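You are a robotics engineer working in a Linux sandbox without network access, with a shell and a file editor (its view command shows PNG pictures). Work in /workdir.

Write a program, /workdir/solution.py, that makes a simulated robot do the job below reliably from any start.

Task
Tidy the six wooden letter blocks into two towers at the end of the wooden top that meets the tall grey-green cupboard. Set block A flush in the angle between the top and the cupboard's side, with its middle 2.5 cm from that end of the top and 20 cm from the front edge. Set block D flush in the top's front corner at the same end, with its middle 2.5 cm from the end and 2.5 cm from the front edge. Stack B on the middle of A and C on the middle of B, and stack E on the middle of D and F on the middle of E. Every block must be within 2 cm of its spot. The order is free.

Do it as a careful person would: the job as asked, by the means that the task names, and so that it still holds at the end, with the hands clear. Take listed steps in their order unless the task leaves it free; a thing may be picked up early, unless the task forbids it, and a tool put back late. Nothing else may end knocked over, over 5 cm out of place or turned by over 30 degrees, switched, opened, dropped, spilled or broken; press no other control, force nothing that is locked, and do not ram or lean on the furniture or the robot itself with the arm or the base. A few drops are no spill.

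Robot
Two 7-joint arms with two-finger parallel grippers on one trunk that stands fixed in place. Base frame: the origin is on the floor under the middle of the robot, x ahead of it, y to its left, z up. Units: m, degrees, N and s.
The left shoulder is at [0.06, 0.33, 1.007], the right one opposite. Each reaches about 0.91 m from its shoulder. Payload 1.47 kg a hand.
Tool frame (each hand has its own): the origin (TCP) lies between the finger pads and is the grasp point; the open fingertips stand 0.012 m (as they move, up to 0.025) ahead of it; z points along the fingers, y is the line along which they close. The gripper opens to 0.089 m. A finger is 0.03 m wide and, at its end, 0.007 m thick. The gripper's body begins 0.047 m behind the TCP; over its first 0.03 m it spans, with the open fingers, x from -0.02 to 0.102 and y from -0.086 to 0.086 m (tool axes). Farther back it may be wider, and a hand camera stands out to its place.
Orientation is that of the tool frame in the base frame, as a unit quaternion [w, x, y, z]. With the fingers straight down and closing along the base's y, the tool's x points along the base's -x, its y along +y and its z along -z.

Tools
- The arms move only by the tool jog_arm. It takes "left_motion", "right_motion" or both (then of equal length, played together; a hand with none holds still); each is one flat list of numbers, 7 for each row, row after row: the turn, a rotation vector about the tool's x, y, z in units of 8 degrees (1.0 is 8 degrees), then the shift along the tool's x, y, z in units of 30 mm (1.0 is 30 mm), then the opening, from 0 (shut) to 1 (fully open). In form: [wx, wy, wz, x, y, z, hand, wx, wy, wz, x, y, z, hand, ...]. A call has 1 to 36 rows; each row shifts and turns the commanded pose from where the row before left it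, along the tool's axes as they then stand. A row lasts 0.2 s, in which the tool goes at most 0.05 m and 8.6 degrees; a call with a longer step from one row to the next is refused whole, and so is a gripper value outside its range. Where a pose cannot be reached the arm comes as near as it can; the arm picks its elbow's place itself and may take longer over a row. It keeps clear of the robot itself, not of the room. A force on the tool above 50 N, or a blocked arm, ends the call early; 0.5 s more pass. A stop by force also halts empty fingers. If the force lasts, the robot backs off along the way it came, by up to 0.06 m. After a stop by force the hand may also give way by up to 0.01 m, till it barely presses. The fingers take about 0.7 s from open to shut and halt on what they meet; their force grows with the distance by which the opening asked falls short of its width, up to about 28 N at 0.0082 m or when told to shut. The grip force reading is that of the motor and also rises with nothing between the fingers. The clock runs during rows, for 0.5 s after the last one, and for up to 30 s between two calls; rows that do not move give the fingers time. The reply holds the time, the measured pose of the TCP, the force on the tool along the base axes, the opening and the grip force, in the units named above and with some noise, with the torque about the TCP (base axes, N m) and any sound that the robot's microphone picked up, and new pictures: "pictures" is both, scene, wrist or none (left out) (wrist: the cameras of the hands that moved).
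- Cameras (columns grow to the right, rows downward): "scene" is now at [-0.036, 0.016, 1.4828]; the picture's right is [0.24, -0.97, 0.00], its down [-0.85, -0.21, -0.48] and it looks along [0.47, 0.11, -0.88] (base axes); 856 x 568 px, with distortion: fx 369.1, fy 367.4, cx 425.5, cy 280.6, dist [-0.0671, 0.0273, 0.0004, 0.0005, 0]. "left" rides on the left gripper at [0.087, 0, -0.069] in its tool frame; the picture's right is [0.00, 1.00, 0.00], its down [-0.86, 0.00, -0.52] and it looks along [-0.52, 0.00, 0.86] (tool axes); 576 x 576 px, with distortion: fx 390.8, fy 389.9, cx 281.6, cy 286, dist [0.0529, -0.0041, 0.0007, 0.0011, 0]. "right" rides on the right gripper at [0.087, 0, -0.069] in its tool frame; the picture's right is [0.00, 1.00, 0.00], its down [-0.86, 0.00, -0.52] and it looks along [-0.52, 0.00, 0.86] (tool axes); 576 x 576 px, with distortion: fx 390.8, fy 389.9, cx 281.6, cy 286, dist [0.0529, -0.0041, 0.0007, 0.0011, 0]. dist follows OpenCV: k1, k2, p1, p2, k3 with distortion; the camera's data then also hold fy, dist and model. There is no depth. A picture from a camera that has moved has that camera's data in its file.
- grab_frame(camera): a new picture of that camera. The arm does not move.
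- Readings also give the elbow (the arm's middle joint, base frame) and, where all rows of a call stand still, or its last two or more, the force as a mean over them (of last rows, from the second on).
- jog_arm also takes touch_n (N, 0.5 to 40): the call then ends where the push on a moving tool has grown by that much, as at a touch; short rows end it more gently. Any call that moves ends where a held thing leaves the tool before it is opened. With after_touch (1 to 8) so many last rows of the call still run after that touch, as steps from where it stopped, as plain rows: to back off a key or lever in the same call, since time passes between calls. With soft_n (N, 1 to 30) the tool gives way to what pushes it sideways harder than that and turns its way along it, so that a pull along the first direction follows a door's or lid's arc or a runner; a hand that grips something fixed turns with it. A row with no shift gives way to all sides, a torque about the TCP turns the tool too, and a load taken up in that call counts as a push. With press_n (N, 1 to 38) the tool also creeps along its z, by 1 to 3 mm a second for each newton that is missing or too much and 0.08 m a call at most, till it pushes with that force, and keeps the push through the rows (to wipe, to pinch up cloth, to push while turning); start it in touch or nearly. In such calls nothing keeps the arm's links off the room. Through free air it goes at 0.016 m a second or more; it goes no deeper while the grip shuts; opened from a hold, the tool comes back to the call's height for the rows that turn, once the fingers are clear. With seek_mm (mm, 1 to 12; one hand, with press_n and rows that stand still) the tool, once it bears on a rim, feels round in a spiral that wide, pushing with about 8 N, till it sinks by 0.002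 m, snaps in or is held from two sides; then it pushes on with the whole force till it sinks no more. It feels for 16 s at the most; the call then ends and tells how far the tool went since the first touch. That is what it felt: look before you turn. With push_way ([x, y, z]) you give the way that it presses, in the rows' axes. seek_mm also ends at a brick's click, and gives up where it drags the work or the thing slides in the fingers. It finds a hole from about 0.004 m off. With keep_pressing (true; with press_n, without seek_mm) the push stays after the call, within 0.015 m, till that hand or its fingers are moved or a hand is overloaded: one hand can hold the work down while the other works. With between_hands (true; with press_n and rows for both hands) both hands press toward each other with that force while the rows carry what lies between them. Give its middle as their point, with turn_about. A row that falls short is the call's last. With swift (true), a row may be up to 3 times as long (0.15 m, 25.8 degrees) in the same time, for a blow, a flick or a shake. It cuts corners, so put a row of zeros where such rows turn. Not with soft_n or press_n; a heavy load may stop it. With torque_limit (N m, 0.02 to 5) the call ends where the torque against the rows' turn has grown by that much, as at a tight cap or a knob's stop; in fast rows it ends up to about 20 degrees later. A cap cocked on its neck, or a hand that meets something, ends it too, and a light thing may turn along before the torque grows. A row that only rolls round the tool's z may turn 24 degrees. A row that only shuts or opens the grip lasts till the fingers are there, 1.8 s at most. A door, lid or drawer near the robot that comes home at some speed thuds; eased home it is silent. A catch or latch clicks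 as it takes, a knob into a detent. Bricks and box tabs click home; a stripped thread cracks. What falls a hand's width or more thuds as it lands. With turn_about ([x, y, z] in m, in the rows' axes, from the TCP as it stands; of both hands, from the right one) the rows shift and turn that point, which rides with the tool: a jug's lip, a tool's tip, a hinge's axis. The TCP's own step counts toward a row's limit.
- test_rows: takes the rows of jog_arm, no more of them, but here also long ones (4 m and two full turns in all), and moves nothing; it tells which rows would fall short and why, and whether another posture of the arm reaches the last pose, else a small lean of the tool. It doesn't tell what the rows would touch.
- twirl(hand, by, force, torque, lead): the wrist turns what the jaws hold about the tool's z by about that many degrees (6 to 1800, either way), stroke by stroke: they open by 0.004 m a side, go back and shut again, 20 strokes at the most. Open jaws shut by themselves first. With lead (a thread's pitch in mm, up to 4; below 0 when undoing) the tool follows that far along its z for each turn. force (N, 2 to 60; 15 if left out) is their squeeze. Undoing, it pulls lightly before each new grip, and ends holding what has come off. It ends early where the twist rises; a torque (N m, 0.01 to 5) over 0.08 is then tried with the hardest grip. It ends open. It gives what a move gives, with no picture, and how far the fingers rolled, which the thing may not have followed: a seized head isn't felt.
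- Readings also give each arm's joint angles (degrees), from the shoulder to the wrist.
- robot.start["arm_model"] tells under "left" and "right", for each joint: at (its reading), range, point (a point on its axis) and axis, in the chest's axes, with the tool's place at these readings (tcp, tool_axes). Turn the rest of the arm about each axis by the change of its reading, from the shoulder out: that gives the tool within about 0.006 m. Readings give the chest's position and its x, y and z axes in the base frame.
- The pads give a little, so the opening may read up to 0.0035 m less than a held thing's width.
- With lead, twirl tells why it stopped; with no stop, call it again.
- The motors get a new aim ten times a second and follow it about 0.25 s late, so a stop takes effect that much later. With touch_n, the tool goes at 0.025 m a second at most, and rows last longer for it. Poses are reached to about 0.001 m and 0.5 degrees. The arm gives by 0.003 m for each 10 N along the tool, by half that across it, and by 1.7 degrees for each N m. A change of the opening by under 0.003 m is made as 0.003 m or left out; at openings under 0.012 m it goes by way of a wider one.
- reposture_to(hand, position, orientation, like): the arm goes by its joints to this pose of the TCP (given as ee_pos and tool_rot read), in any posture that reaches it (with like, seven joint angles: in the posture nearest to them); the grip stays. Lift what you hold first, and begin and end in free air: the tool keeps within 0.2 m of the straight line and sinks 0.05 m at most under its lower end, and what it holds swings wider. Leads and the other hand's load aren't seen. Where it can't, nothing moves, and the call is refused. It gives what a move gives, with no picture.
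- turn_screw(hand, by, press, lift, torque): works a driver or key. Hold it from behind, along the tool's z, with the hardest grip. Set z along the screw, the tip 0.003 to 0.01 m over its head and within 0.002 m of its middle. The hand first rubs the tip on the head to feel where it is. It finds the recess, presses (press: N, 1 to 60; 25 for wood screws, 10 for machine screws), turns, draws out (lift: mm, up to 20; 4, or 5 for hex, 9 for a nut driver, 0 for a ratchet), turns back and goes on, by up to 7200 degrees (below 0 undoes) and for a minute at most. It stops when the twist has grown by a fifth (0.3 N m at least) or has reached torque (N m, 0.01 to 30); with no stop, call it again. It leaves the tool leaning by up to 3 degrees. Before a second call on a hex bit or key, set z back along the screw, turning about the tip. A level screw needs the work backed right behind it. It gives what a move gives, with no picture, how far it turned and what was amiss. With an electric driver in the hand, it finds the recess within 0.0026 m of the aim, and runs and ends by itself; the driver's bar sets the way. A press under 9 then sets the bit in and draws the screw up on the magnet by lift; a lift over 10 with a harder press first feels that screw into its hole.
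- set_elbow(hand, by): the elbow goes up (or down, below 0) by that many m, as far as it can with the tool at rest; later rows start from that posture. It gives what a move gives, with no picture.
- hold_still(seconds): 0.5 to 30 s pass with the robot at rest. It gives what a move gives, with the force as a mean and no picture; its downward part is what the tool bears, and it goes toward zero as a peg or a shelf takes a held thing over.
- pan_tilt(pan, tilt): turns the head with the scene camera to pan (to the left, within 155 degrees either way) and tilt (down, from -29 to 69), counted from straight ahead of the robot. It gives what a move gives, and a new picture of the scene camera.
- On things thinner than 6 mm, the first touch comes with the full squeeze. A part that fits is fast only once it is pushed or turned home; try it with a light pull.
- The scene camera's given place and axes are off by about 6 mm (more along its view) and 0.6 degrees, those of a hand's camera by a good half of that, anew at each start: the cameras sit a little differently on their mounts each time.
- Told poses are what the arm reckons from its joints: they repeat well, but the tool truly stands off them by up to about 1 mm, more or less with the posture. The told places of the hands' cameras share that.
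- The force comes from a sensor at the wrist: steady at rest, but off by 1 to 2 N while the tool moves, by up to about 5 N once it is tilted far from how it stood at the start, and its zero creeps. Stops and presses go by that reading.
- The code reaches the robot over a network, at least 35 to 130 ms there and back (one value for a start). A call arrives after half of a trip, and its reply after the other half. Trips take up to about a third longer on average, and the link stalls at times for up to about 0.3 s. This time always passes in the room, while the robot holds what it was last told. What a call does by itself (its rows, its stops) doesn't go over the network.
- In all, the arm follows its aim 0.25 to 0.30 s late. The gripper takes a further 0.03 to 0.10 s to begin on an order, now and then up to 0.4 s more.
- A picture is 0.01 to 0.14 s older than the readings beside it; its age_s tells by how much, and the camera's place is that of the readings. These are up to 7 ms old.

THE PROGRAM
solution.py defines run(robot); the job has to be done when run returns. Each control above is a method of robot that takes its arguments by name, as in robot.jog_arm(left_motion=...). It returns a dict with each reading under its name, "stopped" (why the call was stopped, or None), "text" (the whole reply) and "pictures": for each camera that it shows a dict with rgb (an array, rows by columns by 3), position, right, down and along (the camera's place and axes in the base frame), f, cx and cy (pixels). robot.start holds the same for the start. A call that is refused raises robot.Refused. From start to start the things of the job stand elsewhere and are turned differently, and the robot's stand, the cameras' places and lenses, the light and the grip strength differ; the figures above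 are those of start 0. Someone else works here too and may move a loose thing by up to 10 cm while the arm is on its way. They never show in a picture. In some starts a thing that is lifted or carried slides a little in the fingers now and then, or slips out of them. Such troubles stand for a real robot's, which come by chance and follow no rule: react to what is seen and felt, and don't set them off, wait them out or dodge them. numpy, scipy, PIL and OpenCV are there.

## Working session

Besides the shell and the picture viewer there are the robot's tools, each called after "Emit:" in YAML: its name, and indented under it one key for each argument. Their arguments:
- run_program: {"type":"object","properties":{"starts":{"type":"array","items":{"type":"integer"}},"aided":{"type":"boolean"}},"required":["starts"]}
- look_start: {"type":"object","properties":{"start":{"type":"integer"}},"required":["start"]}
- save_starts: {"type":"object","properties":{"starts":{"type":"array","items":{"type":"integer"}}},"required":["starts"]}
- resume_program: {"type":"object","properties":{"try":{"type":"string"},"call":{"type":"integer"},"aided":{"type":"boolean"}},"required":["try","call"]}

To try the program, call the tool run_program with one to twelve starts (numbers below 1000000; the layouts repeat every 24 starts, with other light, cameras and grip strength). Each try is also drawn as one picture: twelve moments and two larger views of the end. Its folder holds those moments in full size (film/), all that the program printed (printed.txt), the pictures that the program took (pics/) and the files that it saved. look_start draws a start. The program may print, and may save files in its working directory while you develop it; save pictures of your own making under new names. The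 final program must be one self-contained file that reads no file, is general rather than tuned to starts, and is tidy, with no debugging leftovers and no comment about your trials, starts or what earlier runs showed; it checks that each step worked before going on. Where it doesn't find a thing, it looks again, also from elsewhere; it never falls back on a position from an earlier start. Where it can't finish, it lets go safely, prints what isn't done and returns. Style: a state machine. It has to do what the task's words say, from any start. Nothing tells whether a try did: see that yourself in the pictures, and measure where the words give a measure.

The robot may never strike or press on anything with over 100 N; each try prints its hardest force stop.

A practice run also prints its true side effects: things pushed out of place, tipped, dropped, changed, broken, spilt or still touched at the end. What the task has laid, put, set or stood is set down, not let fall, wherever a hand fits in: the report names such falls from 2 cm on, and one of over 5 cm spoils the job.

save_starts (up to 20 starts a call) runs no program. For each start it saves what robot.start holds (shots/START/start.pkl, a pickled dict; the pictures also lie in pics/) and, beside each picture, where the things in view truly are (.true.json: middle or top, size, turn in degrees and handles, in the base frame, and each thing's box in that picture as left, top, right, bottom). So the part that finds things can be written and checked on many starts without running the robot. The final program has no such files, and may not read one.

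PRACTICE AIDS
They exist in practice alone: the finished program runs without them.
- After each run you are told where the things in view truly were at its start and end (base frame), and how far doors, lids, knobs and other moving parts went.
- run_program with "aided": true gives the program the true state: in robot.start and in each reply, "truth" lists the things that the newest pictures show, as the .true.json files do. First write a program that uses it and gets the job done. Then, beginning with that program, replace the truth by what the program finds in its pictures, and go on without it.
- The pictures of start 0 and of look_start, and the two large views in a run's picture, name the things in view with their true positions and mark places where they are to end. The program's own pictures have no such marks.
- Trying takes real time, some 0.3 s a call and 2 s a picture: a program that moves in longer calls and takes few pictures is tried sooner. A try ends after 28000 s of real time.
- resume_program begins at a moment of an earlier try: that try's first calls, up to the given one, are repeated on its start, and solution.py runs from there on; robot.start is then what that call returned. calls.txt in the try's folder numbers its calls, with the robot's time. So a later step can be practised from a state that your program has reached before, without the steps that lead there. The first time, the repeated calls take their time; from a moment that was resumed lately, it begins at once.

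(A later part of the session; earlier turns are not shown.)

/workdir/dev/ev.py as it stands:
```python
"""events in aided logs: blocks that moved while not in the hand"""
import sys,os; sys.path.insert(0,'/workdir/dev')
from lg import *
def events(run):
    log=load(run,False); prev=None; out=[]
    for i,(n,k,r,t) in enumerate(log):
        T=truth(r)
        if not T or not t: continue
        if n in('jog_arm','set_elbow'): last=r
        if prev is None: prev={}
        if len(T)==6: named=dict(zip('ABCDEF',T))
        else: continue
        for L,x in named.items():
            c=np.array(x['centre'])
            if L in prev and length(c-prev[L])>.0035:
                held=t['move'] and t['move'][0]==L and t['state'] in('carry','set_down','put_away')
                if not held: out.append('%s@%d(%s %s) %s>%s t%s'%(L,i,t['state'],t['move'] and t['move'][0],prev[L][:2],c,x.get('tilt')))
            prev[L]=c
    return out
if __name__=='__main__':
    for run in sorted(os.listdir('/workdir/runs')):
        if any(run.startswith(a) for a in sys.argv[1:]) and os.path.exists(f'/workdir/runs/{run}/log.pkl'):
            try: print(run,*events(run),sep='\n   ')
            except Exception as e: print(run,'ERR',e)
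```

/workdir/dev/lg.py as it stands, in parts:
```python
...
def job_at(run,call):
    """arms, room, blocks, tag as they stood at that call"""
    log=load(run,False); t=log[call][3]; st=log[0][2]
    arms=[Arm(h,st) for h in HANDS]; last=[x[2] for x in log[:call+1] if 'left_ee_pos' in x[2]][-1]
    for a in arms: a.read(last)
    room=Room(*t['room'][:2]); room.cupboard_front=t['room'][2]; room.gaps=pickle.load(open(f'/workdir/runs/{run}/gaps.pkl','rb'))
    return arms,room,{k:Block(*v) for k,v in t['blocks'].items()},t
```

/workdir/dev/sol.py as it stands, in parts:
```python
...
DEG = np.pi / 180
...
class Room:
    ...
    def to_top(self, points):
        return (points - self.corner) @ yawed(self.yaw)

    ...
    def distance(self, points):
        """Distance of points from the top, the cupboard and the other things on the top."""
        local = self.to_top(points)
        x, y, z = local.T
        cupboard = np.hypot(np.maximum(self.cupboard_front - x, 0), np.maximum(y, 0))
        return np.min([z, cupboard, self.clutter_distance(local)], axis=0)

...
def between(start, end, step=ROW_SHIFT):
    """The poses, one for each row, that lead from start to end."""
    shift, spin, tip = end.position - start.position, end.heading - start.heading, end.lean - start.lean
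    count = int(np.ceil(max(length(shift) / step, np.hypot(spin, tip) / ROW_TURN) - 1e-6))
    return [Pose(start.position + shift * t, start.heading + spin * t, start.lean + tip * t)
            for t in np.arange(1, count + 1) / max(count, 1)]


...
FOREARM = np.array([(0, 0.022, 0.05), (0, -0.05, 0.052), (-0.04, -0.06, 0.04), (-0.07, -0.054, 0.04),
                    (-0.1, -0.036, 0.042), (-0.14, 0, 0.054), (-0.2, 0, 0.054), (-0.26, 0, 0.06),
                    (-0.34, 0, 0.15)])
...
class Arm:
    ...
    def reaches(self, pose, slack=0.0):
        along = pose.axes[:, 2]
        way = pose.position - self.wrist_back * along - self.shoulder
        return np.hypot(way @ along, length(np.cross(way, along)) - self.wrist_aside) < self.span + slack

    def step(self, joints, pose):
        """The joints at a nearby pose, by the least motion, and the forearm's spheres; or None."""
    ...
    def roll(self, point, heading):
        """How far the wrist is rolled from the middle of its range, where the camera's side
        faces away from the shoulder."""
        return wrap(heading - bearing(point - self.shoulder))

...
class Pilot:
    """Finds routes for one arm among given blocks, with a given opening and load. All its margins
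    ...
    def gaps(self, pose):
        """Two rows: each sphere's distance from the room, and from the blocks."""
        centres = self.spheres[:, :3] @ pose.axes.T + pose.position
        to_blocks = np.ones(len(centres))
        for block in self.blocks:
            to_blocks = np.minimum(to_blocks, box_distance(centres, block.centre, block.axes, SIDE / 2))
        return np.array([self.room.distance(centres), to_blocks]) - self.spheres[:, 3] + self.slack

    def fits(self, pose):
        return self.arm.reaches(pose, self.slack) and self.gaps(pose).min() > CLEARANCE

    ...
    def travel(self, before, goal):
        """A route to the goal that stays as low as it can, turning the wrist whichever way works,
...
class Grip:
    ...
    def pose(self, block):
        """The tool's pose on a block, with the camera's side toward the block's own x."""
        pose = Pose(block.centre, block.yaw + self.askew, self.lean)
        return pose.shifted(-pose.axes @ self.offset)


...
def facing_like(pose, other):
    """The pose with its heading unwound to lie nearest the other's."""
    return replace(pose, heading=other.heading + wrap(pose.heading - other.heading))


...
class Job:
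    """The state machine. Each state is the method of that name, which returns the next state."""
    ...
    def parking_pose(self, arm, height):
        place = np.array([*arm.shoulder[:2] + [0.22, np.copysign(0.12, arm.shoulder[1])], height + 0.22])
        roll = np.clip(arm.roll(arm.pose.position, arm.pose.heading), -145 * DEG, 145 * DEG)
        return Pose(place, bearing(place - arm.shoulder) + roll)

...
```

Emit:
run_program:
  starts: [15,16,18,21,22,23,26,28]
  aided: true

```text
start 15: the program ran to its end; ended at 706 s after 270 calls; force stops 0; side effects: none; picture: runs/016_start15/film.png
truly, at the start (base frame, m): letter block middle [0.569, 0.24, 0.87], turned -89.0 degrees; letter block middle [0.55, 0.056, 0.87], turned 90.0 degrees; letter block middle [0.43, 0.056, 0.87], turned 90.0 degrees; letter block middle [0.43, 0.236, 0.87], turned 90.0 degrees; letter block middle [0.552, 0.135, 0.87], turned 159.0 degrees; letter block middle [0.448, 0.137, 0.87], turned -94.0 degrees; used nappy middle [0.46, 0.35, 0.877]; linen cupboard door middle [0.488, -0.484, 1.07], turned to 0.0 degrees (shut 0.0, open 100.0); baby scale tare button middle [0.544, 0.48, 0.877], slid to -0.0 (shut 0.0, open 0.002); wipes warmer power button middle [0.661, 0.13, 0.87], slid to -0.0 (shut 0.0, open 0.002); fresh nappy middle [0.45, 0.53, 0.861]; wipes warmer lid middle [0.739, 0.06, 0.959], turned to -0.0 degrees (shut 0.0, open 105.0)
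truly, at the end (base frame, m): letter block middle [0.556, -0.2, 0.87], turned 90.0 degrees; letter block middle [0.557, -0.2, 0.91], turned 90.0 degrees; letter block middle [0.558, -0.199, 0.95], turned 179.0 degrees; letter block middle [0.381, -0.197, 0.87], turned 90.0 degrees; letter block middle [0.382, -0.197, 0.91], turned -90.0 degrees; letter block middle [0.382, -0.196, 0.95], turned -90.0 degrees; linen cupboard door middle [0.488, -0.484, 1.07], turned to 0.0 degrees (shut 0.0, open 100.0); fresh nappy middle [0.45, 0.53, 0.861]; used nappy middle [0.46, 0.35, 0.877]; baby scale tare button middle [0.544, 0.48, 0.877], slid to -0.0 (shut 0.0, open 0.002); bath thermometer middle [0.44, 0.736, 0.862], turned 90.0 degrees; folded bath towel middle [0.674, -0.382, 1.032], turned -90.0 degrees; folded bath towel middle [0.677, -0.379, 0.97], turned -89.0 degrees; folded bath towel middle [0.677, -0.383, 0.908], turned -91.0 degrees
truly, parts that move: linen cupboard door turns from 0 (shut) to 100 (open) degrees: 0 at the start, 0 to 0 on the way, 0 at the end; baby scale tare button slides from 0 (shut) to 2 (open) mm: -0 at the start, -0 to -0 on the way, -0 at the end; wipes warmer power button slides from 0 (shut) to 2 (open) mm: -0 at the start, -0 to -0 on the way, -0 at the end; wipes warmer lid turns from 0 (shut) to 105 (open) degrees: -0 at the start, -0 to -0 on the way, -0 at the end; bath thermometer power button slides from 0 (shut) to 2 (open) mm: -0 at the start, -0 to -0 on the way, -0 at the end; cleaning cupboard door turns from 0 (shut) to 100 (open) degrees: 0 at the start, 0 to 0 on the way, 0 at the end; top care drawer slides from 0 (shut) to 376 (open) mm: 0 at the start, 0 to 0 on the way, 0 at the end
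room [ 0.3561 -0.2229  0.8496] -0.06 0.114 ABCDEF
38 A:l l26 h-89>90 
49 B:l l40 h90>90 
60 C:l l40 h90>90 
62 approach>CHOOSE
62 C:l l40 h-1>90 
73 D:l l0 h-90>-90 
   [78 jog_arm t=178.1] stopped in row 5 (left hand): the held thing left the tool; the commanded pose is now the measured one
78 carry>DROPPED
81 dropped>CHOOSE
81 choose>INSPECT
89 inspect {} 0
89 D:l l0 h148>90 
99 E:l l0 h-111>180 
   [104 jog_arm t=244.6] heard: thud | stopped in row 9 (left hand): the held thing left the tool; the commanded pose is now the measured one
104 carry>DROPPED
107 dropped>CHOOSE
107 choose>SEARCH
113 search>INSPECT
121 inspect {'E': 55} 0
121 E:l l-13 h-125>0 [0.546 0.147 0.87 ]
131 choose>SEARCH
139 search>INSPECT
147 inspect {'E': -179} 0
147 E:l l0 h-179>180 [0.546 0.147 0.87 ]
157 choose>INSPECT
166 inspect {'E': -180} 0
166 E:l l0 h-180>180 [0.546 0.147 0.87 ]
176 choose>INSPECT
185 inspect {'E': -180} 0
185 E:l l0 h-180>180 [0.546 0.147 0.87 ]
195 choose>INSPECT
204 inspect {'E': -180} 0
204 E:l l0 h-180>180 [0.546 0.147 0.87 ]
214 choose>INSPECT
223 inspect {'E': -180} 0
223 E:l l0 h-180>180 [0.546 0.147 0.87 ]
233 choose>INSPECT
242 inspect {'E': -180} 0
242 E:l l0 h90>90 
253 F:l l0 h86>90 
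Both towers stand.
cpu 171

start 16: the program ran to its end; ended at 292 s after 122 calls; force stops 0; side effects: none; picture: runs/016_start16/film.png
truly, at the start (base frame, m): letter block middle [0.55, 0.192, 0.87], turned 90.0 degrees; letter block middle [0.543, 0.025, 0.87], turned -71.0 degrees; letter block middle [0.43, 0.012, 0.87], turned 90.0 degrees; letter block middle [0.43, 0.192, 0.87], turned 90.0 degrees; letter block middle [0.56, 0.102, 0.87], turned 90.0 degrees; letter block middle [0.423, 0.119, 0.87], turned -42.0 degrees; used nappy middle [0.46, 0.35, 0.877]; wipes warmer lid middle [0.739, 0.06, 0.959], turned to -0.0 degrees (shut 0.0, open 105.0); linen cupboard door middle [0.488, -0.484, 1.07], turned to 0.0 degrees (shut 0.0, open 100.0); wipes warmer power button middle [0.661, 0.13, 0.87], slid to -0.0 (shut 0.0, open 0.002); baby scale tare button middle [0.544, 0.48, 0.877], slid to -0.0 (shut 0.0, open 0.002); wipes warmer middle [0.738, 0.06, 0.901], turned -90.0 degrees
truly, at the end (base frame, m): letter block middle [0.557, -0.196, 0.87], turned 0.0 degrees; letter block middle [0.559, -0.196, 0.91], turned -90.0 degrees; letter block middle [0.559, -0.195, 0.95], turned -180.0 degrees; letter block middle [0.381, -0.198, 0.87], turned 0.0 degrees; letter block middle [0.381, -0.197, 0.91], turned 90.0 degrees; letter block middle [0.381, -0.196, 0.95], turned -90.0 degrees; linen cupboard door middle [0.488, -0.484, 1.07], turned to 0.0 degrees (shut 0.0, open 100.0); fresh nappy middle [0.45, 0.53, 0.861]; used nappy middle [0.46, 0.35, 0.877]; baby scale tare button middle [0.544, 0.48, 0.877], slid to -0.0 (shut 0.0, open 0.002); bath thermometer middle [0.44, 0.736, 0.862], turned 90.0 degrees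; folded bath towel middle [0.674, -0.382, 1.032], turned -90.0 degrees; folded bath towel middle [0.677, -0.379, 0.97], turned -90.0 degrees; folded bath towel middle [0.677, -0.383, 0.908], turned -91.0 degrees
truly, parts that move: wipes warmer lid turns from 0 (shut) to 105 (open) degrees: -0 at the start, -0 to -0 on the way, -0 at the end; linen cupboard door turns from 0 (shut) to 100 (open) degrees: 0 at the start, 0 to 0 on the way, 0 at the end; wipes warmer power button slides from 0 (shut) to 2 (open) mm: -0 at the start, -0 to -0 on the way, -0 at the end; baby scale tare button slides from 0 (shut) to 2 (open) mm: -0 at the start, -0 to -0 on the way, -0 at the end; bath thermometer power button slides from 0 (shut) to 2 (open) mm: -0 at the start, -0 to -0 on the way, -0 at the end; cleaning cupboard door turns from 0 (shut) to 100 (open) degrees: 0 at the start, 0 to 0 on the way, 0 at the end
room [ 0.3568 -0.2221  0.8501] 0.01 0.087 ABCDEF
38 A:l l26 h-90>90 
40 approach>CHOOSE
40 A:l l26k28 h177>-180 [ 0.547 -0.092  0.87 ]
50 A:l l33 h-179>90 
61 B:l l26 h109>90 
72 C:l l33 h0>90 
83 D:l l13 h-90>-180 
93 E:l l13 h90>90 
105 F:l l13 h138>90 
Both towers stand.
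cpu 43

start 18: the program ran to its end; ended at 450 s after 189 calls; force stops 0; side effects: none; picture: runs/016_start18/film.png
truly, at the start (base frame, m): letter block middle [0.6, 0.21, 0.87], turned 90.0 degrees; letter block middle [0.617, 0.014, 0.87], turned -158.0 degrees; letter block middle [0.48, 0.03, 0.87], turned 90.0 degrees; letter block middle [0.48, 0.21, 0.87], turned 90.0 degrees; letter block middle [0.599, 0.101, 0.87], turned 119.0 degrees; letter block middle [0.49, 0.12, 0.87], turned 90.0 degrees; used nappy middle [0.51, 0.35, 0.877]; linen cupboard door middle [0.538, -0.484, 1.07], turned to 0.0 degrees (shut 0.0, open 100.0)
truly, at the end (base frame, m): letter block middle [0.606, -0.196, 0.87], turned -180.0 degrees; letter block middle [0.606, -0.195, 0.91], turned 180.0 degrees; letter block middle [0.607, -0.195, 0.95], turned 180.0 degrees; letter block middle [0.431, -0.196, 0.87], turned 0.0 degrees; letter block middle [0.431, -0.197, 0.91], turned 90.0 degrees; letter block middle [0.43, -0.197, 0.95], turned 89.0 degrees; linen cupboard door middle [0.538, -0.484, 1.07], turned to 0.0 degrees (shut 0.0, open 100.0); fresh nappy middle [0.5, 0.53, 0.861]; used nappy middle [0.51, 0.35, 0.877]; baby scale tare button middle [0.594, 0.48, 0.877], slid to -0.0 (shut 0.0, open 0.002); bath thermometer middle [0.49, 0.736, 0.862], turned 90.0 degrees
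truly, parts that move: linen cupboard door turns from 0 (shut) to 100 (open) degrees: 0 at the start, 0 to 0 on the way, 0 at the end; bath thermometer power button slides from 0 (shut) to 2 (open) mm: -0 at the start, -0 to -0 on the way, -0 at the end; baby scale tare button slides from 0 (shut) to 2 (open) mm: -0 at the start, -0 to -0 on the way, -0 at the end; wipes warmer power button slides from 0 (shut) to 2 (open) mm: -0 at the start, -0 to -0 on the way, -0 at the end; wipes warmer lid turns from 0 (shut) to 105 (open) degrees: -0 at the start, -0 to -0 on the way, -0 at the end; cleaning cupboard door turns from 0 (shut) to 100 (open) degrees: 0 at the start, 0 to 0 on the way, 0 at the end; top care drawer slides from 0 (shut) to 376 (open) mm: 0 at the start, 0 to 0 on the way, 0 at the end
room [ 0.4052 -0.2218  0.8503] -0.06 0.095 ABCDEF
38 A:l l26 h0>90 
   [43 jog_arm t=97.4] heard: thud | stopped in row 10 (left hand): the held thing left the tool; the commanded pose is now the measured one
43 carry>DROPPED
46 dropped>CHOOSE
46 choose>SEARCH
48 search>CHOOSE
48 choose>INSPECT
56 inspect {} 0
56 A:l l26 h8>90 
63 grasp>CHOOSE
63 A:l l33 h98>90 
   [68 jog_arm t=157.1] stopped in row 5 (left hand): the held thing left the tool; the commanded pose is now the measured one
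68 carry>DROPPED
71 dropped>CHOOSE
71 choose>SEARCH
73 search>CHOOSE
73 choose>INSPECT
81 inspect {'A': 129} 0
81 A:l l40TIP h129>90 [0.566 0.268 0.87 ]
92 choose>INSPECT
100 inspect {} 0
100 A:l l26 h-90>90 
111 B:l l40 h112>90 
122 C:l l33 h0>90 
133 D:l l0 h-90>180 
144 E:l l0 h-151>180 
155 F:l l0 h180>180 
   [160 jog_arm t=381.5] heard: thud | stopped in row 13 (left hand): the held thing left the tool; the commanded pose is now the measured one
160 carry>DROPPED
163 dropped>CHOOSE
163 choose>INSPECT
171 inspect {} 0
171 F:l l0 h-179>180 
Both towers stand.
cpu 93

start 21: the program ran to its end; ended at 232 s after 89 calls; force stops 0; side effects: none; picture: runs/016_start21/film.png
truly, at the start (base frame, m): letter block middle [0.6, 0.335, 0.87], turned 90.0 degrees; letter block middle [0.6, 0.155, 0.87], turned 90.0 degrees; letter block middle [0.494, 0.138, 0.87], turned -12.0 degrees; letter block middle [0.48, 0.335, 0.87], turned 90.0 degrees; letter block middle [0.61, 0.245, 0.87], turned 90.0 degrees; letter block middle [0.476, 0.263, 0.87], turned -108.0 degrees; used nappy middle [0.51, 0.45, 0.877]; baby scale tare button middle [0.594, 0.58, 0.877], slid to -0.0 (shut 0.0, open 0.002); fresh nappy middle [0.5, 0.63, 0.861]; bath thermometer power button middle [0.49, 0.795, 0.875], slid to -0.0 (shut 0.0, open 0.002); wipes warmer power button middle [0.711, 0.23, 0.87], slid to -0.0 (shut 0.0, open 0.002); baby scale middle [0.754, 0.67, 0.901], turned -90.0 degrees; linen cupboard door middle [0.538, -0.384, 1.07], turned to 0.0 degrees (shut 0.0, open 100.0); bath thermometer middle [0.49, 0.836, 0.862], turned 90.0 degrees; wipes warmer lid middle [0.789, 0.16, 0.959], turned to -0.0 degrees (shut 0.0, open 105.0)
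truly, at the end (base frame, m): letter block middle [0.616, 0.424, 0.87], turned 89.0 degrees; letter block middle [0.6, 0.155, 0.87], turned 90.0 degrees; letter block middle [0.494, 0.138, 0.87], turned -12.0 degrees; letter block middle [0.431, -0.099, 0.87], turned 0.0 degrees; letter block middle [0.431, -0.099, 0.91], turned 90.0 degrees; letter block middle [0.432, -0.099, 0.95], turned 180.0 degrees; linen cupboard door middle [0.538, -0.384, 1.07], turned to 0.0 degrees (shut 0.0, open 100.0); used nappy middle [0.51, 0.45, 0.877]; fresh nappy middle [0.5, 0.63, 0.861]; baby scale tare button middle [0.594, 0.58, 0.877], slid to -0.0 (shut 0.0, open 0.002)
truly, parts that move: baby scale tare button slides from 0 (shut) to 2 (open) mm: -0 at the start, -0 to -0 on the way, -0 at the end; bath thermometer power button slides from 0 (shut) to 2 (open) mm: -0 at the start, -0 to -0 on the way, -0 at the end; wipes warmer power button slides from 0 (shut) to 2 (open) mm: -0 at the start, -0 to -0 on the way, -0 at the end; linen cupboard door turns from 0 (shut) to 100 (open) degrees: 0 at the start, 0 to 0 on the way, 0 at the end; wipes warmer lid turns from 0 (shut) to 105 (open) degrees: -0 at the start, -0 to -0 on the way, -0 at the end; top care drawer slides from 0 (shut) to 376 (open) mm: 0 at the start, 0 to 0 on the way, 0 at the end; cleaning cupboard door turns from 0 (shut) to 100 (open) degrees: 0 at the start, 0 to 0 on the way, 0 at the end
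room [ 0.4056 -0.1237  0.8495] -0.04 0.118 ABCDEF
38 A:l l26 h180>90 
46 grasp>CHOOSE
46 choose>SEARCH
48 search>CHOOSE
50 choose>CHOOSE
50 choose>CHOOSE
50 D:l l0 h-90>180 
61 E:l l0 h90>90 
72 F:l l0 h162>90 
Not done: block A, because there is no safe way to move it.
Not done: block B, because the block under it is not in place.
Not done: block C, because the block under it is not in place.
cpu 37

start 22: the program ran to its end; ended at 290 s after 113 calls; force stops 0; side effects: none; picture: runs/016_start22/film.png
truly, at the start (base frame, m): letter block middle [0.6, 0.208, 0.87], turned 90.0 degrees; letter block middle [0.593, 0.01, 0.87], turned -134.0 degrees; letter block middle [0.495, 0.007, 0.87], turned -127.0 degrees; letter block middle [0.48, 0.208, 0.87], turned 90.0 degrees; letter block middle [0.615, 0.099, 0.87], turned 91.0 degrees; letter block middle [0.473, 0.105, 0.87], turned 49.0 degrees; bath thermometer power button middle [0.49, 0.695, 0.875], slid to -0.0 (shut 0.0, open 0.002); bath thermometer middle [0.49, 0.736, 0.862], turned 90.0 degrees; fresh nappy middle [0.5, 0.53, 0.861]; baby scale tare button middle [0.594, 0.48, 0.877], slid to -0.0 (shut 0.0, open 0.002); used nappy middle [0.51, 0.35, 0.877]; linen cupboard door middle [0.538, -0.484, 1.07], turned to 0.0 degrees (shut 0.0, open 100.0)
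truly, at the end (base frame, m): letter block middle [0.605, -0.199, 0.87], turned -90.0 degrees; letter block middle [0.605, -0.199, 0.91], turned 90.0 degrees; letter block middle [0.605, -0.199, 0.95], turned -90.0 degrees; letter block middle [0.432, -0.197, 0.87], turned 90.0 degrees; letter block middle [0.432, -0.196, 0.91], turned 90.0 degrees; letter block middle [0.432, -0.198, 0.95], turned 0.0 degrees; linen cupboard door middle [0.538, -0.484, 1.07], turned to 0.0 degrees (shut 0.0, open 100.0); fresh nappy middle [0.5, 0.53, 0.861]; used nappy middle [0.51, 0.35, 0.877]; baby scale tare button middle [0.594, 0.48, 0.877], slid to -0.0 (shut 0.0, open 0.002); bath thermometer middle [0.49, 0.736, 0.862], turned 90.0 degrees
truly, parts that move: bath thermometer power button slides from 0 (shut) to 2 (open) mm: -0 at the start, -0 to -0 on the way, -0 at the end; baby scale tare button slides from 0 (shut) to 2 (open) mm: -0 at the start, -0 to -0 on the way, -0 at the end; linen cupboard door turns from 0 (shut) to 100 (open) degrees: 0 at the start, 0 to 0 on the way, 0 at the end; wipes warmer power button slides from 0 (shut) to 2 (open) mm: -0 at the start, -0 to -0 on the way, -0 at the end; wipes warmer lid turns from 0 (shut) to 105 (open) degrees: -0 at the start, -0 to -0 on the way, -0 at the end; cleaning cupboard door turns from 0 (shut) to 100 (open) degrees: 0 at the start, 0 to 0 on the way, 0 at the end
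room [ 0.4053 -0.2217  0.8503] -0.09 0.117 ABCDEF
38 A:l l26 h-90>90 
49 B:l l33 h-134>90 
62 C:l l26 h54>90 
73 D:l l0 h-180>180 
84 E:l l0 h-179>180 
95 F:l l0 h-41>-90 
Both towers stand.
cpu 40

start 23: the program ran to its end; ended at 583 s after 169 calls; force stops 0; side effects: none; picture: runs/016_start23/film.png
truly, at the start (base frame, m): letter block middle [0.7, 0.219, 0.87], turned 90.0 degrees; letter block middle [0.692, 0.034, 0.87], turned 92.0 degrees; letter block middle [0.574, 0.017, 0.87], turned 146.0 degrees; letter block middle [0.58, 0.219, 0.87], turned 90.0 degrees; letter block middle [0.715, 0.109, 0.87], turned 58.0 degrees; letter block middle [0.59, 0.129, 0.87], turned 90.0 degrees; bath thermometer power button middle [0.59, 0.695, 0.875], slid to -0.0 (shut 0.0, open 0.002); bath thermometer middle [0.59, 0.736, 0.862], turned 90.0 degrees; fresh nappy middle [0.6, 0.53, 0.861]; linen cupboard door middle [0.638, -0.484, 1.07], turned to 0.0 degrees (shut 0.0, open 100.0)
truly, at the end (base frame, m): letter block middle [0.707, -0.197, 0.87], turned 8.0 degrees; letter block middle [0.707, -0.198, 0.91], turned 8.0 degrees; letter block middle [0.707, -0.198, 0.95], turned 106.0 degrees; letter block middle [0.53, -0.199, 0.87], turned 90.0 degrees; letter block middle [0.532, -0.2, 0.91], turned -90.0 degrees; letter block middle [0.53, -0.199, 0.95], turned 90.0 degrees; linen cupboard door middle [0.638, -0.484, 1.07], turned to 0.0 degrees (shut 0.0, open 100.0); fresh nappy middle [0.6, 0.53, 0.861]; used nappy middle [0.61, 0.35, 0.877]; bath thermometer power button middle [0.59, 0.695, 0.875], slid to -0.0 (shut 0.0, open 0.002)
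truly, parts that move: bath thermometer power button slides from 0 (shut) to 2 (open) mm: -0 at the start, -0 to -0 on the way, -0 at the end; linen cupboard door turns from 0 (shut) to 100 (open) degrees: 0 at the start, 0 to 0 on the way, 0 at the end; wipes warmer power button slides from 0 (shut) to 2 (open) mm: -0 at the start, -0 to -0 on the way, -0 at the end; wipes warmer lid turns from 0 (shut) to 105 (open) degrees: -0 at the start, -0 to -0 on the way, -0 at the end; baby scale tare button slides from 0 (shut) to 2 (open) mm: -0 at the start, -0 to -0 on the way, -0 at the end; cleaning cupboard door turns from 0 (shut) to 100 (open) degrees: 0 at the start, 0 to 0 on the way, 0 at the end; top care drawer slides from 0 (shut) to 376 (open) mm: 0 at the start, 0 to 0 on the way, 0 at the end
room [ 0.5056 -0.2236  0.8496] -0.15 0.078 ABCDEF
38 A:l l-26 h0>0 [ 0.696 -0.094  0.87 ]
48 A:r l40 h180>98 
61 B:l l13 h-178>180 [ 0.696 -0.064  0.87 ]
61 approach>CHOOSE
61 B:l l26 h92>90 [ 0.696 -0.064  0.87 ]
61 approach>CHOOSE
61 B:r l-26 h2>0 [ 0.696 -0.064  0.87 ]
71 B:r l33 h180>98 
82 C:r l40 h146>106 
93 D:r l26 h180>180 
103 E:l l13 h147>90 
103 approach>CHOOSE
103 E:l l13 h-123>180 
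103 approach>CHOOSE
103 E:l l26 h-123>180 
103 approach>CHOOSE
103 E:l l26 h147>90 
103 approach>CHOOSE
103 E:l l33 h-123>180 
103 approach>CHOOSE
103 E:l l40 h-123>180 
103 approach>CHOOSE
103 E:r l26 h-123>90 
111 grasp>CHOOSE
111 E:l l26 h149>90 
   [120 jog_arm t=443.2] stopped in row 8 (left hand): the held thing left the tool; the commanded pose is now the measured one
120 carry>DROPPED
123 dropped>CHOOSE
123 choose>SEARCH
131 search>INSPECT
139 inspect {'E': -57} 0
139 E:l l13 h-147>180 
151 F:l l13 h90>90 
Both towers stand.
cpu 262

start 26: the program ran to its end; ended at 282 s after 120 calls; force stops 0; side effects: none; picture: runs/016_start26/film.png
truly, at the start (base frame, m): letter block middle [0.65, 0.121, 0.87], turned 90.0 degrees; letter block middle [0.643, -0.042, 0.87], turned 125.0 degrees; letter block middle [0.53, -0.059, 0.87], turned 90.0 degrees; letter block middle [0.53, 0.121, 0.87], turned 90.0 degrees; letter block middle [0.647, 0.037, 0.87], turned -170.0 degrees; letter block middle [0.549, 0.022, 0.87], turned 111.0 degrees; bath thermometer power button middle [0.54, 0.645, 0.875], slid to -0.0 (shut 0.0, open 0.002); bath thermometer middle [0.54, 0.686, 0.862], turned 90.0 degrees; fresh nappy middle [0.55, 0.48, 0.861]; baby scale tare button middle [0.644, 0.43, 0.877], slid to -0.0 (shut 0.0, open 0.002); used nappy middle [0.56, 0.3, 0.877]
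truly, at the end (base frame, m): letter block middle [0.656, -0.249, 0.87], turned 0.0 degrees; letter block middle [0.655, -0.249, 0.91], turned 90.0 degrees; letter block middle [0.656, -0.248, 0.95], turned 89.0 degrees; letter block middle [0.481, -0.247, 0.87], turned 90.0 degrees; letter block middle [0.481, -0.247, 0.91], turned 179.0 degrees; letter block middle [0.482, -0.248, 0.95], turned 90.0 degrees; linen cupboard door middle [0.588, -0.534, 1.07], turned to 0.0 degrees (shut 0.0, open 100.0); fresh nappy middle [0.55, 0.48, 0.861]; used nappy middle [0.56, 0.3, 0.877]; bath thermometer power button middle [0.54, 0.645, 0.875], slid to -0.0 (shut 0.0, open 0.002); bath thermometer middle [0.54, 0.686, 0.862], turned 90.0 degrees; baby scale tare button middle [0.644, 0.43, 0.877], slid to -0.0 (shut 0.0, open 0.002)
truly, parts that move: bath thermometer power button slides from 0 (shut) to 2 (open) mm: -0 at the start, -0 to -0 on the way, -0 at the end; baby scale tare button slides from 0 (shut) to 2 (open) mm: -0 at the start, -0 to -0 on the way, -0 at the end; linen cupboard door turns from 0 (shut) to 100 (open) degrees: 0 at the start, 0 to 0 on the way, 0 at the end; wipes warmer power button slides from 0 (shut) to 2 (open) mm: -0 at the start, -0 to -0 on the way, -0 at the end; wipes warmer lid turns from 0 (shut) to 105 (open) degrees: -0 at the start, -0 to -0 on the way, -0 at the end; cleaning cupboard door turns from 0 (shut) to 100 (open) degrees: 0 at the start, 0 to 0 on the way, 0 at the end
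room [ 0.455  -0.2746  0.8482] -0.23 0.107 ABCDEF
38 A:r l26 h-180>90 
51 B:r l26 h124>90 
62 C:r l26 h90>90 
73 D:r l0 h-180>180 
80 grasp>CHOOSE
80 D:r l0 h-90>-90 
91 E:r l13 h-170>180 
103 F:r l0 h111>90 
Both towers stand.
cpu 41

start 28: the program ran to its end; ended at 539 s after 208 calls; force stops 0; side effects: none; picture: runs/016_start28/film.png
truly, at the start (base frame, m): letter block middle [0.562, 0.304, 0.87], turned 83.0 degrees; letter block middle [0.55, 0.115, 0.87], turned 90.0 degrees; letter block middle [0.43, 0.115, 0.87], turned 90.0 degrees; letter block middle [0.43, 0.295, 0.87], turned 90.0 degrees; letter block middle [0.567, 0.214, 0.87], turned 37.0 degrees; letter block middle [0.44, 0.205, 0.87], turned 90.0 degrees; used nappy middle [0.46, 0.4, 0.877]; baby scale tare button middle [0.544, 0.53, 0.877], slid to -0.0 (shut 0.0, open 0.002); fresh nappy middle [0.45, 0.58, 0.861]; wipes warmer lid middle [0.739, 0.11, 0.959], turned to -0.0 degrees (shut 0.0, open 105.0); wipes warmer power button middle [0.661, 0.18, 0.87], slid to -0.0 (shut 0.0, open 0.002); wipes warmer middle [0.738, 0.11, 0.901], turned -90.0 degrees; bath thermometer power button middle [0.44, 0.745, 0.875], slid to -0.0 (shut 0.0, open 0.002); linen cupboard door middle [0.488, -0.434, 1.07], turned to 0.0 degrees (shut 0.0, open 100.0); baby scale middle [0.705, 0.62, 0.901], turned -90.0 degrees; wipes warmer cord middle [0.857, -0.006, 0.898]
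truly, at the end (base frame, m): letter block middle [0.557, -0.147, 0.87], turned -90.0 degrees; letter block middle [0.558, -0.146, 0.91], turned -90.0 degrees; letter block middle [0.558, -0.146, 0.95], turned 180.0 degrees; letter block middle [0.381, -0.148, 0.87], turned 0.0 degrees; letter block middle [0.381, -0.148, 0.91], turned -180.0 degrees; letter block middle [0.382, -0.148, 0.95], turned 0.0 degrees; linen cupboard door middle [0.488, -0.434, 1.07], turned to 0.0 degrees (shut 0.0, open 100.0); used nappy middle [0.46, 0.4, 0.877]; fresh nappy middle [0.45, 0.58, 0.861]; baby scale tare button middle [0.544, 0.53, 0.877], slid to -0.0 (shut 0.0, open 0.002); bath thermometer middle [0.44, 0.786, 0.862], turned 90.0 degrees
truly, parts that move: baby scale tare button slides from 0 (shut) to 2 (open) mm: -0 at the start, -0 to -0 on the way, -0 at the end; wipes warmer lid turns from 0 (shut) to 105 (open) degrees: -0 at the start, -0 to -0 on the way, -0 at the end; wipes warmer power button slides from 0 (shut) to 2 (open) mm: -0 at the start, -0 to -0 on the way, -0 at the end; bath thermometer power button slides from 0 (shut) to 2 (open) mm: -0 at the start, -0 to -0 on the way, -0 at the end; linen cupboard door turns from 0 (shut) to 100 (open) degrees: 0 at the start, 0 to 0 on the way, 0 at the end; top care drawer slides from 0 (shut) to 376 (open) mm: 0 at the start, 0 to 0 on the way, 0 at the end; cleaning cupboard door turns from 0 (shut) to 100 (open) degrees: 0 at the start, 0 to 0 on the way, 0 at the end
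room [ 0.3562 -0.1731  0.8503] -0.07 0.112 ABCDEF
39 A:l l26 h-97>90 
49 B:l l26 h-90>90 
62 C:l l26 h0>90 
73 D:l l0 h-91>180 
83 E:l l0 h127>90 
   [89 jog_arm t=223.3] stopped in row 5 (left hand): the held thing left the tool; the commanded pose is now the measured one
89 carry>DROPPED
92 dropped>CHOOSE
92 choose>INSPECT
100 inspect {} 0
100 E:l l0 h-123>180 
   [105 jog_arm t=260.2] stopped in row 9 (left hand): the held thing left the tool; the commanded pose is now the measured one
105 carry>DROPPED
108 dropped>CHOOSE
108 choose>SEARCH
116 search>INSPECT
124 inspect {'E': -139} 0
124 E:l l0 h131>90 [0.487 0.107 0.87 ]
135 choose>INSPECT
143 inspect {'E': -180} 0
143 E:l l33TIP h-180>-90 [0.516 0.047 0.87 ]
153 choose>INSPECT
161 inspect {'E': -89} 0
161 E:l l33TIP h-89>-90 [0.516 0.047 0.87 ]
172 choose>INSPECT
180 inspect {} 0
180 E:l l0 h90>90 
191 F:l l0 h-104>180 
Both towers stand.
cpu 114
```

```bash
cd /workdir; export OMP_NUM_THREADS=1; cat dev/t13.py; cat dev/t12.py; python3 dev/ev.py 016; ls runs/016_start21 | tr '\n' ' '
```

```text
import sys; sys.path.insert(0,'/workdir/dev')
from t12 import *
def draw(gaps,k=5):
    so=gaps<0; z=np.arange(so.shape[2]); ims=[]
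    top=(so*(z+1)).max(2); bot=np.where(so.any(2),so.argmax(2)+1,0)
    for hm in (top,bot):
        im=cv2.applyColorMap((hm[::-1,::-1]*255/(len(z))).astype(np.uint8),cv2.COLORMAP_JET); im[hm[::-1,::-1]==0]=255
        im=cv2.resize(im,None,fx=k,fy=k,interpolation=0)
        px=lambda p:(int((MAP_HIGH[1]-p[1])/CELL*k+k/2),int((MAP_HIGH[0]-p[0])/CELL*k+k/2))
        for lo,hi in THINGS: cv2.rectangle(im,px(lo),px(hi),(0,0,0),1)
        cv2.rectangle(im,(0,0),im.shape[1::-1],(0,0,0),2); ims.append(im)
    return ims
if __name__=='__main__':
    ims=[]
    for run in sys.argv[1:]:
        ims+=draw(pickle.load(open(f'runs/{run}/gaps.pkl','rb')))
        log=load(run); o=[v for i,t,v,r,_ in pics(log,('find_top',)) if v.camera=='scene'][-1]
        room=Room(*log[-1][3]['room'][:2])
        g=room.to_base(flat_grid(np.arange(.565,-.025,-1/500),np.arange(.905,-.005,-1/500),0))
        ims.append(o.sample(g)[...,::-1].astype(np.uint8))
    cv2.imwrite('/tmp/m.png',mont(ims,3))
"""displaced blocks on real maps: python3 dev/t12.py run…"""
import sys,time,os; sys.path.insert(0,'/workdir/dev')
from lg import *
def state(run):
    f=f'/workdir/dev/st/st_{run}.pkl'
    if not os.path.exists(f) or '-f' in sys.argv:
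        log=load(run); over,V,room,B=survey_of(run); e=fit_edges(V,room); e.cupboard_front=room.cupboard_front
        e.gaps=map_clutter([over,*V],e,B.values())
        i=next(i for i,x in enumerate(log) if x[3] and x[3]['state']=='approach'); last=[x[2] for x in log[:i] if 'left_ee_pos' in x[2]][-1]
        nap=[x['centre'] for x in log[0][2].get('truth',[]) if x['name']=='used nappy']
        st={k:v for k,v in log[0][2].items() if k!='truth'}
        pickle.dump((st,{k:v for k,v in last.items() if k!='pictures'},e,B),open(f,'wb'))
    st,last,room,B=pickle.load(open(f,'rb'))
    arms=[Arm(h,st) for h in HANDS]
    for a in arms: a.read(last)
    return arms,room,B
# true things in the top frame (lo, hi)
THINGS=[((.307,.165,0),(.458,.401,.115)),((.075,.53,0),(.14,.615,.054)),((.19,.52,.06),(.51,1.07,.103)),((.19,.62,0),(.51,.97,.06))]
def valid(room,b,others):
    P=room.to_top(b.centre+lattice(*[[-.021,0,.021]]*2,[0.]).reshape(-1,3)@b.axes.T)
    if P[:,0].min()<0: return False
    for lo,hi in THINGS:
        if ((P>lo)&(P<hi)).all(-1).any(): return False
    return all(b.apart(o)>.05 for o in others)
if __name__=='__main__':
  for run in [a for a in sys.argv[1:] if a[0]!='-']:
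    arms,room,B=state(run); rng=np.random.default_rng(1); n=n1=n2=0; bad=[]; t=time.time()
    while n<60:
        L=LETTERS[rng.integers(6)]; an=rng.uniform(0,2*np.pi); d=rng.uniform(.06,.1)
        b=Block(B[L].centre+[d*np.cos(an),d*np.sin(an),0],B[L].yaw+rng.uniform(-8,8)*DEG)
        BB={k:v for k,v in B.items() if k>L}
        if not valid(room,b,BB.values()): continue
        n+=1; P=Planner(arms,arms[0],room,{},L,[])
        def can(arm,grip):
            for _,s in P.grasps(arm,grip,b.sides):
                r=P.to_block(arm,arm.here,grip,s); r=r and P.onto_block(arm,r,grip,s)
                if r: return True
        if any(can(a,g) for g in GRIPS for a in arms): continue
        n1+=1
        if any(can(a,g) for g in EDGE_GRIPS for a in arms): continue
        n2+=1
        if not any(can(a,Grip.leaning(l*DEG,k*DEG)) for l in (-50,-58) for k in (0,45,28,-28) for a in arms): bad.append((L,*room.to_top(b.centre)[:2].round(2).tolist(),round(wrap(b.yaw,np.pi/2)/DEG)))
    print(run,room.corner[:2].round(2),n1,n2,len(bad),bad,round(time.time()-t))
016_start15
   C@61(approach C) [0.43  0.056]>[ 0.405 -0.002  0.87 ] t0
   C@62(approach C) [ 0.405 -0.002]>[ 0.403 -0.005  0.87 ] t0
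   E@105(dropped E) [0.554 0.145]>[0.553 0.147 0.87 ] t90
016_start16
   A@39(approach A) [0.55  0.192]>[0.615 0.216 0.87 ] t0
   A@40(approach A) [0.615 0.216]>[0.633 0.222 0.87 ] t0
016_start18
   A@59(grasp A) [0.534 0.14 ]>[0.589 0.16  0.87 ] t90
016_start21
   A@42(grasp A) [0.6   0.335]>[0.616 0.424 0.87 ] t0
016_start22
016_start23
   E@107(grasp E) [0.715 0.109]>[0.762 0.136 0.87 ] t0
016_start26
   D@76(grasp D) [0.53  0.121]>[0.486 0.089 0.87 ] t0
016_start28
   F@105(carry E) [0.44  0.205]>[0.428 0.21  0.87 ] t0
calls.txt f000_left.png f000_right.png f000_scene.png f002_left.png f004_right.png f009_scene.png f010_scene.png f012_right.png f014_right.png f016_right.png f018_right.png f020_right.png f022_right.png f026_left.png f028_left.png f030_left.png f032_left.png f034_left.png f036_left.png f038_left.png f041_left.png f046_left.png f048_left.png f053_left.png f061_left.png f063_left.png f067_left.png f072_left.png f075_left.png f080_left.png f085_left.png f087_left.png film film.png gaps.pkl log.pkl pics printed.txt solution.py 
```

```bash
cd /workdir; export OMP_NUM_THREADS=1; python3 dev/t13.py 016_start21; python3 - <<'E'
import sys; sys.path.insert(0,'/workdir/dev')
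from lg import *
m=cv2.imread('/tmp/m.png'); print(m.shape)
ims=[cv2.resize(cv2.imread(f'runs/016_start21/f{n}_left.png')[...,::-1],(455,455)) for n in ('034','036','048')]
r=np.hstack(ims); w=min(r.shape[1],m.shape[1])
cv2.imwrite('/tmp/m.png',np.vstack([m[:,:w],r[:,:w]]))
E
```

```text
(295, 1365, 3)
```

View /tmp/m.png

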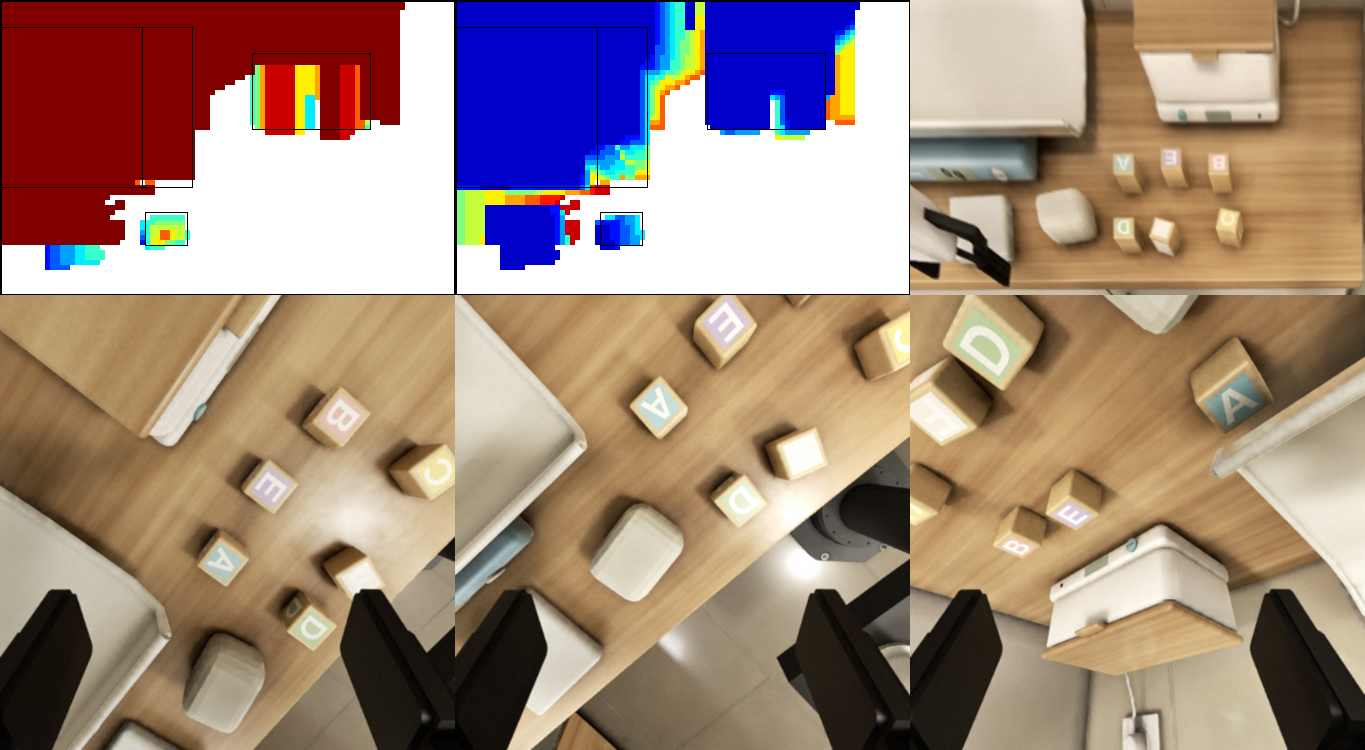

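```bash
cd /workdir; export OMP_NUM_THREADS=1; cat > dev/t16.py <<'E'
import sys,time; sys.path.insert(0,'/workdir/dev')
from lg import *
for call in (61,103):
    arms,room,B,t=job_at('016_start23',call); arm=arms[1]
    print(call,arm.pose.position,arm.pose.heading/DEG,arm.pose.lean/DEG,(arm.joints/DEG).round(),'roll',arm.roll(arm.pose.position,arm.pose.heading)/DEG)
    print((arm.limits/DEG).round())
    P=Pilot(arm,room,B.values(),.06); goal=Job.parking_pose(None,arm,room.height)
    print(goal.position,goal.heading/DEG,P.fits(goal),room.to_top(goal.position),bool(P.travel(arm.here,goal)))
    j=arm.joints
    for p in between(arm.pose,facing_like(goal,arm.pose))[::2]:
        s=arm.step(j,p)
        if s: j=s[0]
        print(p.position,round(p.heading/DEG),arm.reaches(p),P.gaps(p).min(1).round(3),s and (j/DEG).round(), s and (room.distance(s[1])-FOREARM[:,2]).min().round(3))
E
python3 dev/t16.py
```

```text
61 [ 0.7048 -0.1872  0.9606] 97.89421286146154 40.03076508769484 [ 18.  56.  23.  42. -56. 102. -67.] roll 85.39130127586988
[[-169. -110. -169.    3. -169.  -89. -169.]
 [ 169.  112.  169.  175.  169.  172.  169.]]
[ 0.28   -0.4502  1.0696] 56.780841609904655 True [-0.225  -0.2271  0.22  ] False
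[ 0.6812 -0.2018  0.9667] 96 True [-0.004  0.052] [ 11.  47.  26.  57. -52.  98. -61.] 0.025
[ 0.634  -0.231   0.9788] 91 True [-0.011  0.068] [  1.  34.  31.  76. -45.  93. -56.] -0.007
[ 0.5868 -0.2602  0.9909] 86 True [-0.03   0.108] [ -8.  22.  33.  90. -37.  88. -55.] -0.023
[ 0.5396 -0.2895  1.003 ] 82 True [-0.024  0.159] [-17.   9.  35. 102. -27.  83. -57.] 0.025
[ 0.4924 -0.3187  1.0151] 77 True [0.01 0.21] [-23.  -4.  33. 113. -17.  79. -63.] 0.081
[ 0.4452 -0.3479  1.0272] 73 True [0.058 0.256] [-26. -16.  28. 122.  -7.  77. -70.] 0.139
[ 0.398  -0.3771  1.0393] 68 True [0.107 0.305] [-28. -26.  22. 128.  -1.  79. -76.] 0.191
[ 0.3508 -0.4063  1.0515] 64 True [0.157 0.357] [-29. -35.  14. 133.   2.  82. -81.] 0.236
[ 0.3036 -0.4356  1.0636] 59 True [0.192 0.412] [-31. -42.   6. 136.   2.  86. -85.] 0.283
103 [ 0.5231 -0.1995  0.9623] 179.93940223649705 25.76582731389848 [ -24.  -16.   42.  140.    6.   27. -166.] roll 164.18054097588558
[[-169. -110. -169.    3. -169.  -89. -169.]
 [ 169.  112.  169.  175.  169.  172.  169.]]
[ 0.28   -0.4502  1.0696] 116.3895403340348 True [-0.225  -0.2271  0.22  ] False
[ 0.5044 -0.2188  0.9706] 175 True [0.058 0.057] [ -24.  -21.   40.  141.    8.   33. -165.] 0.188
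[ 0.467  -0.2573  0.9871] 165 True [0.085 0.083] [ -24.  -29.   35.  143.   12.   44. -162.] 0.216
[ 0.4296 -0.2959  1.0036] 155 True [0.115 0.121] [ -26.  -36.   30.  143.   13.   55. -160.] 0.237
[ 0.3922 -0.3345  1.0201] 146 True [0.147 0.17 ] [ -28.  -42.   25.  143.   12.   65. -157.] 0.252
[ 0.3548 -0.373   1.0366] 136 True [0.164 0.222] [ -32.  -45.   20.  142.   11.   74. -155.] 0.267
[ 0.3174 -0.4116  1.0531] 126 True [0.181 0.275] [ -37.  -46.   14.  140.    9.   82. -154.] 0.284
[ 0.28   -0.4502  1.0696] 116 True [0.199 0.33 ] [ -42.  -46.    8.  137.    6.   88. -153.] 0.302
```

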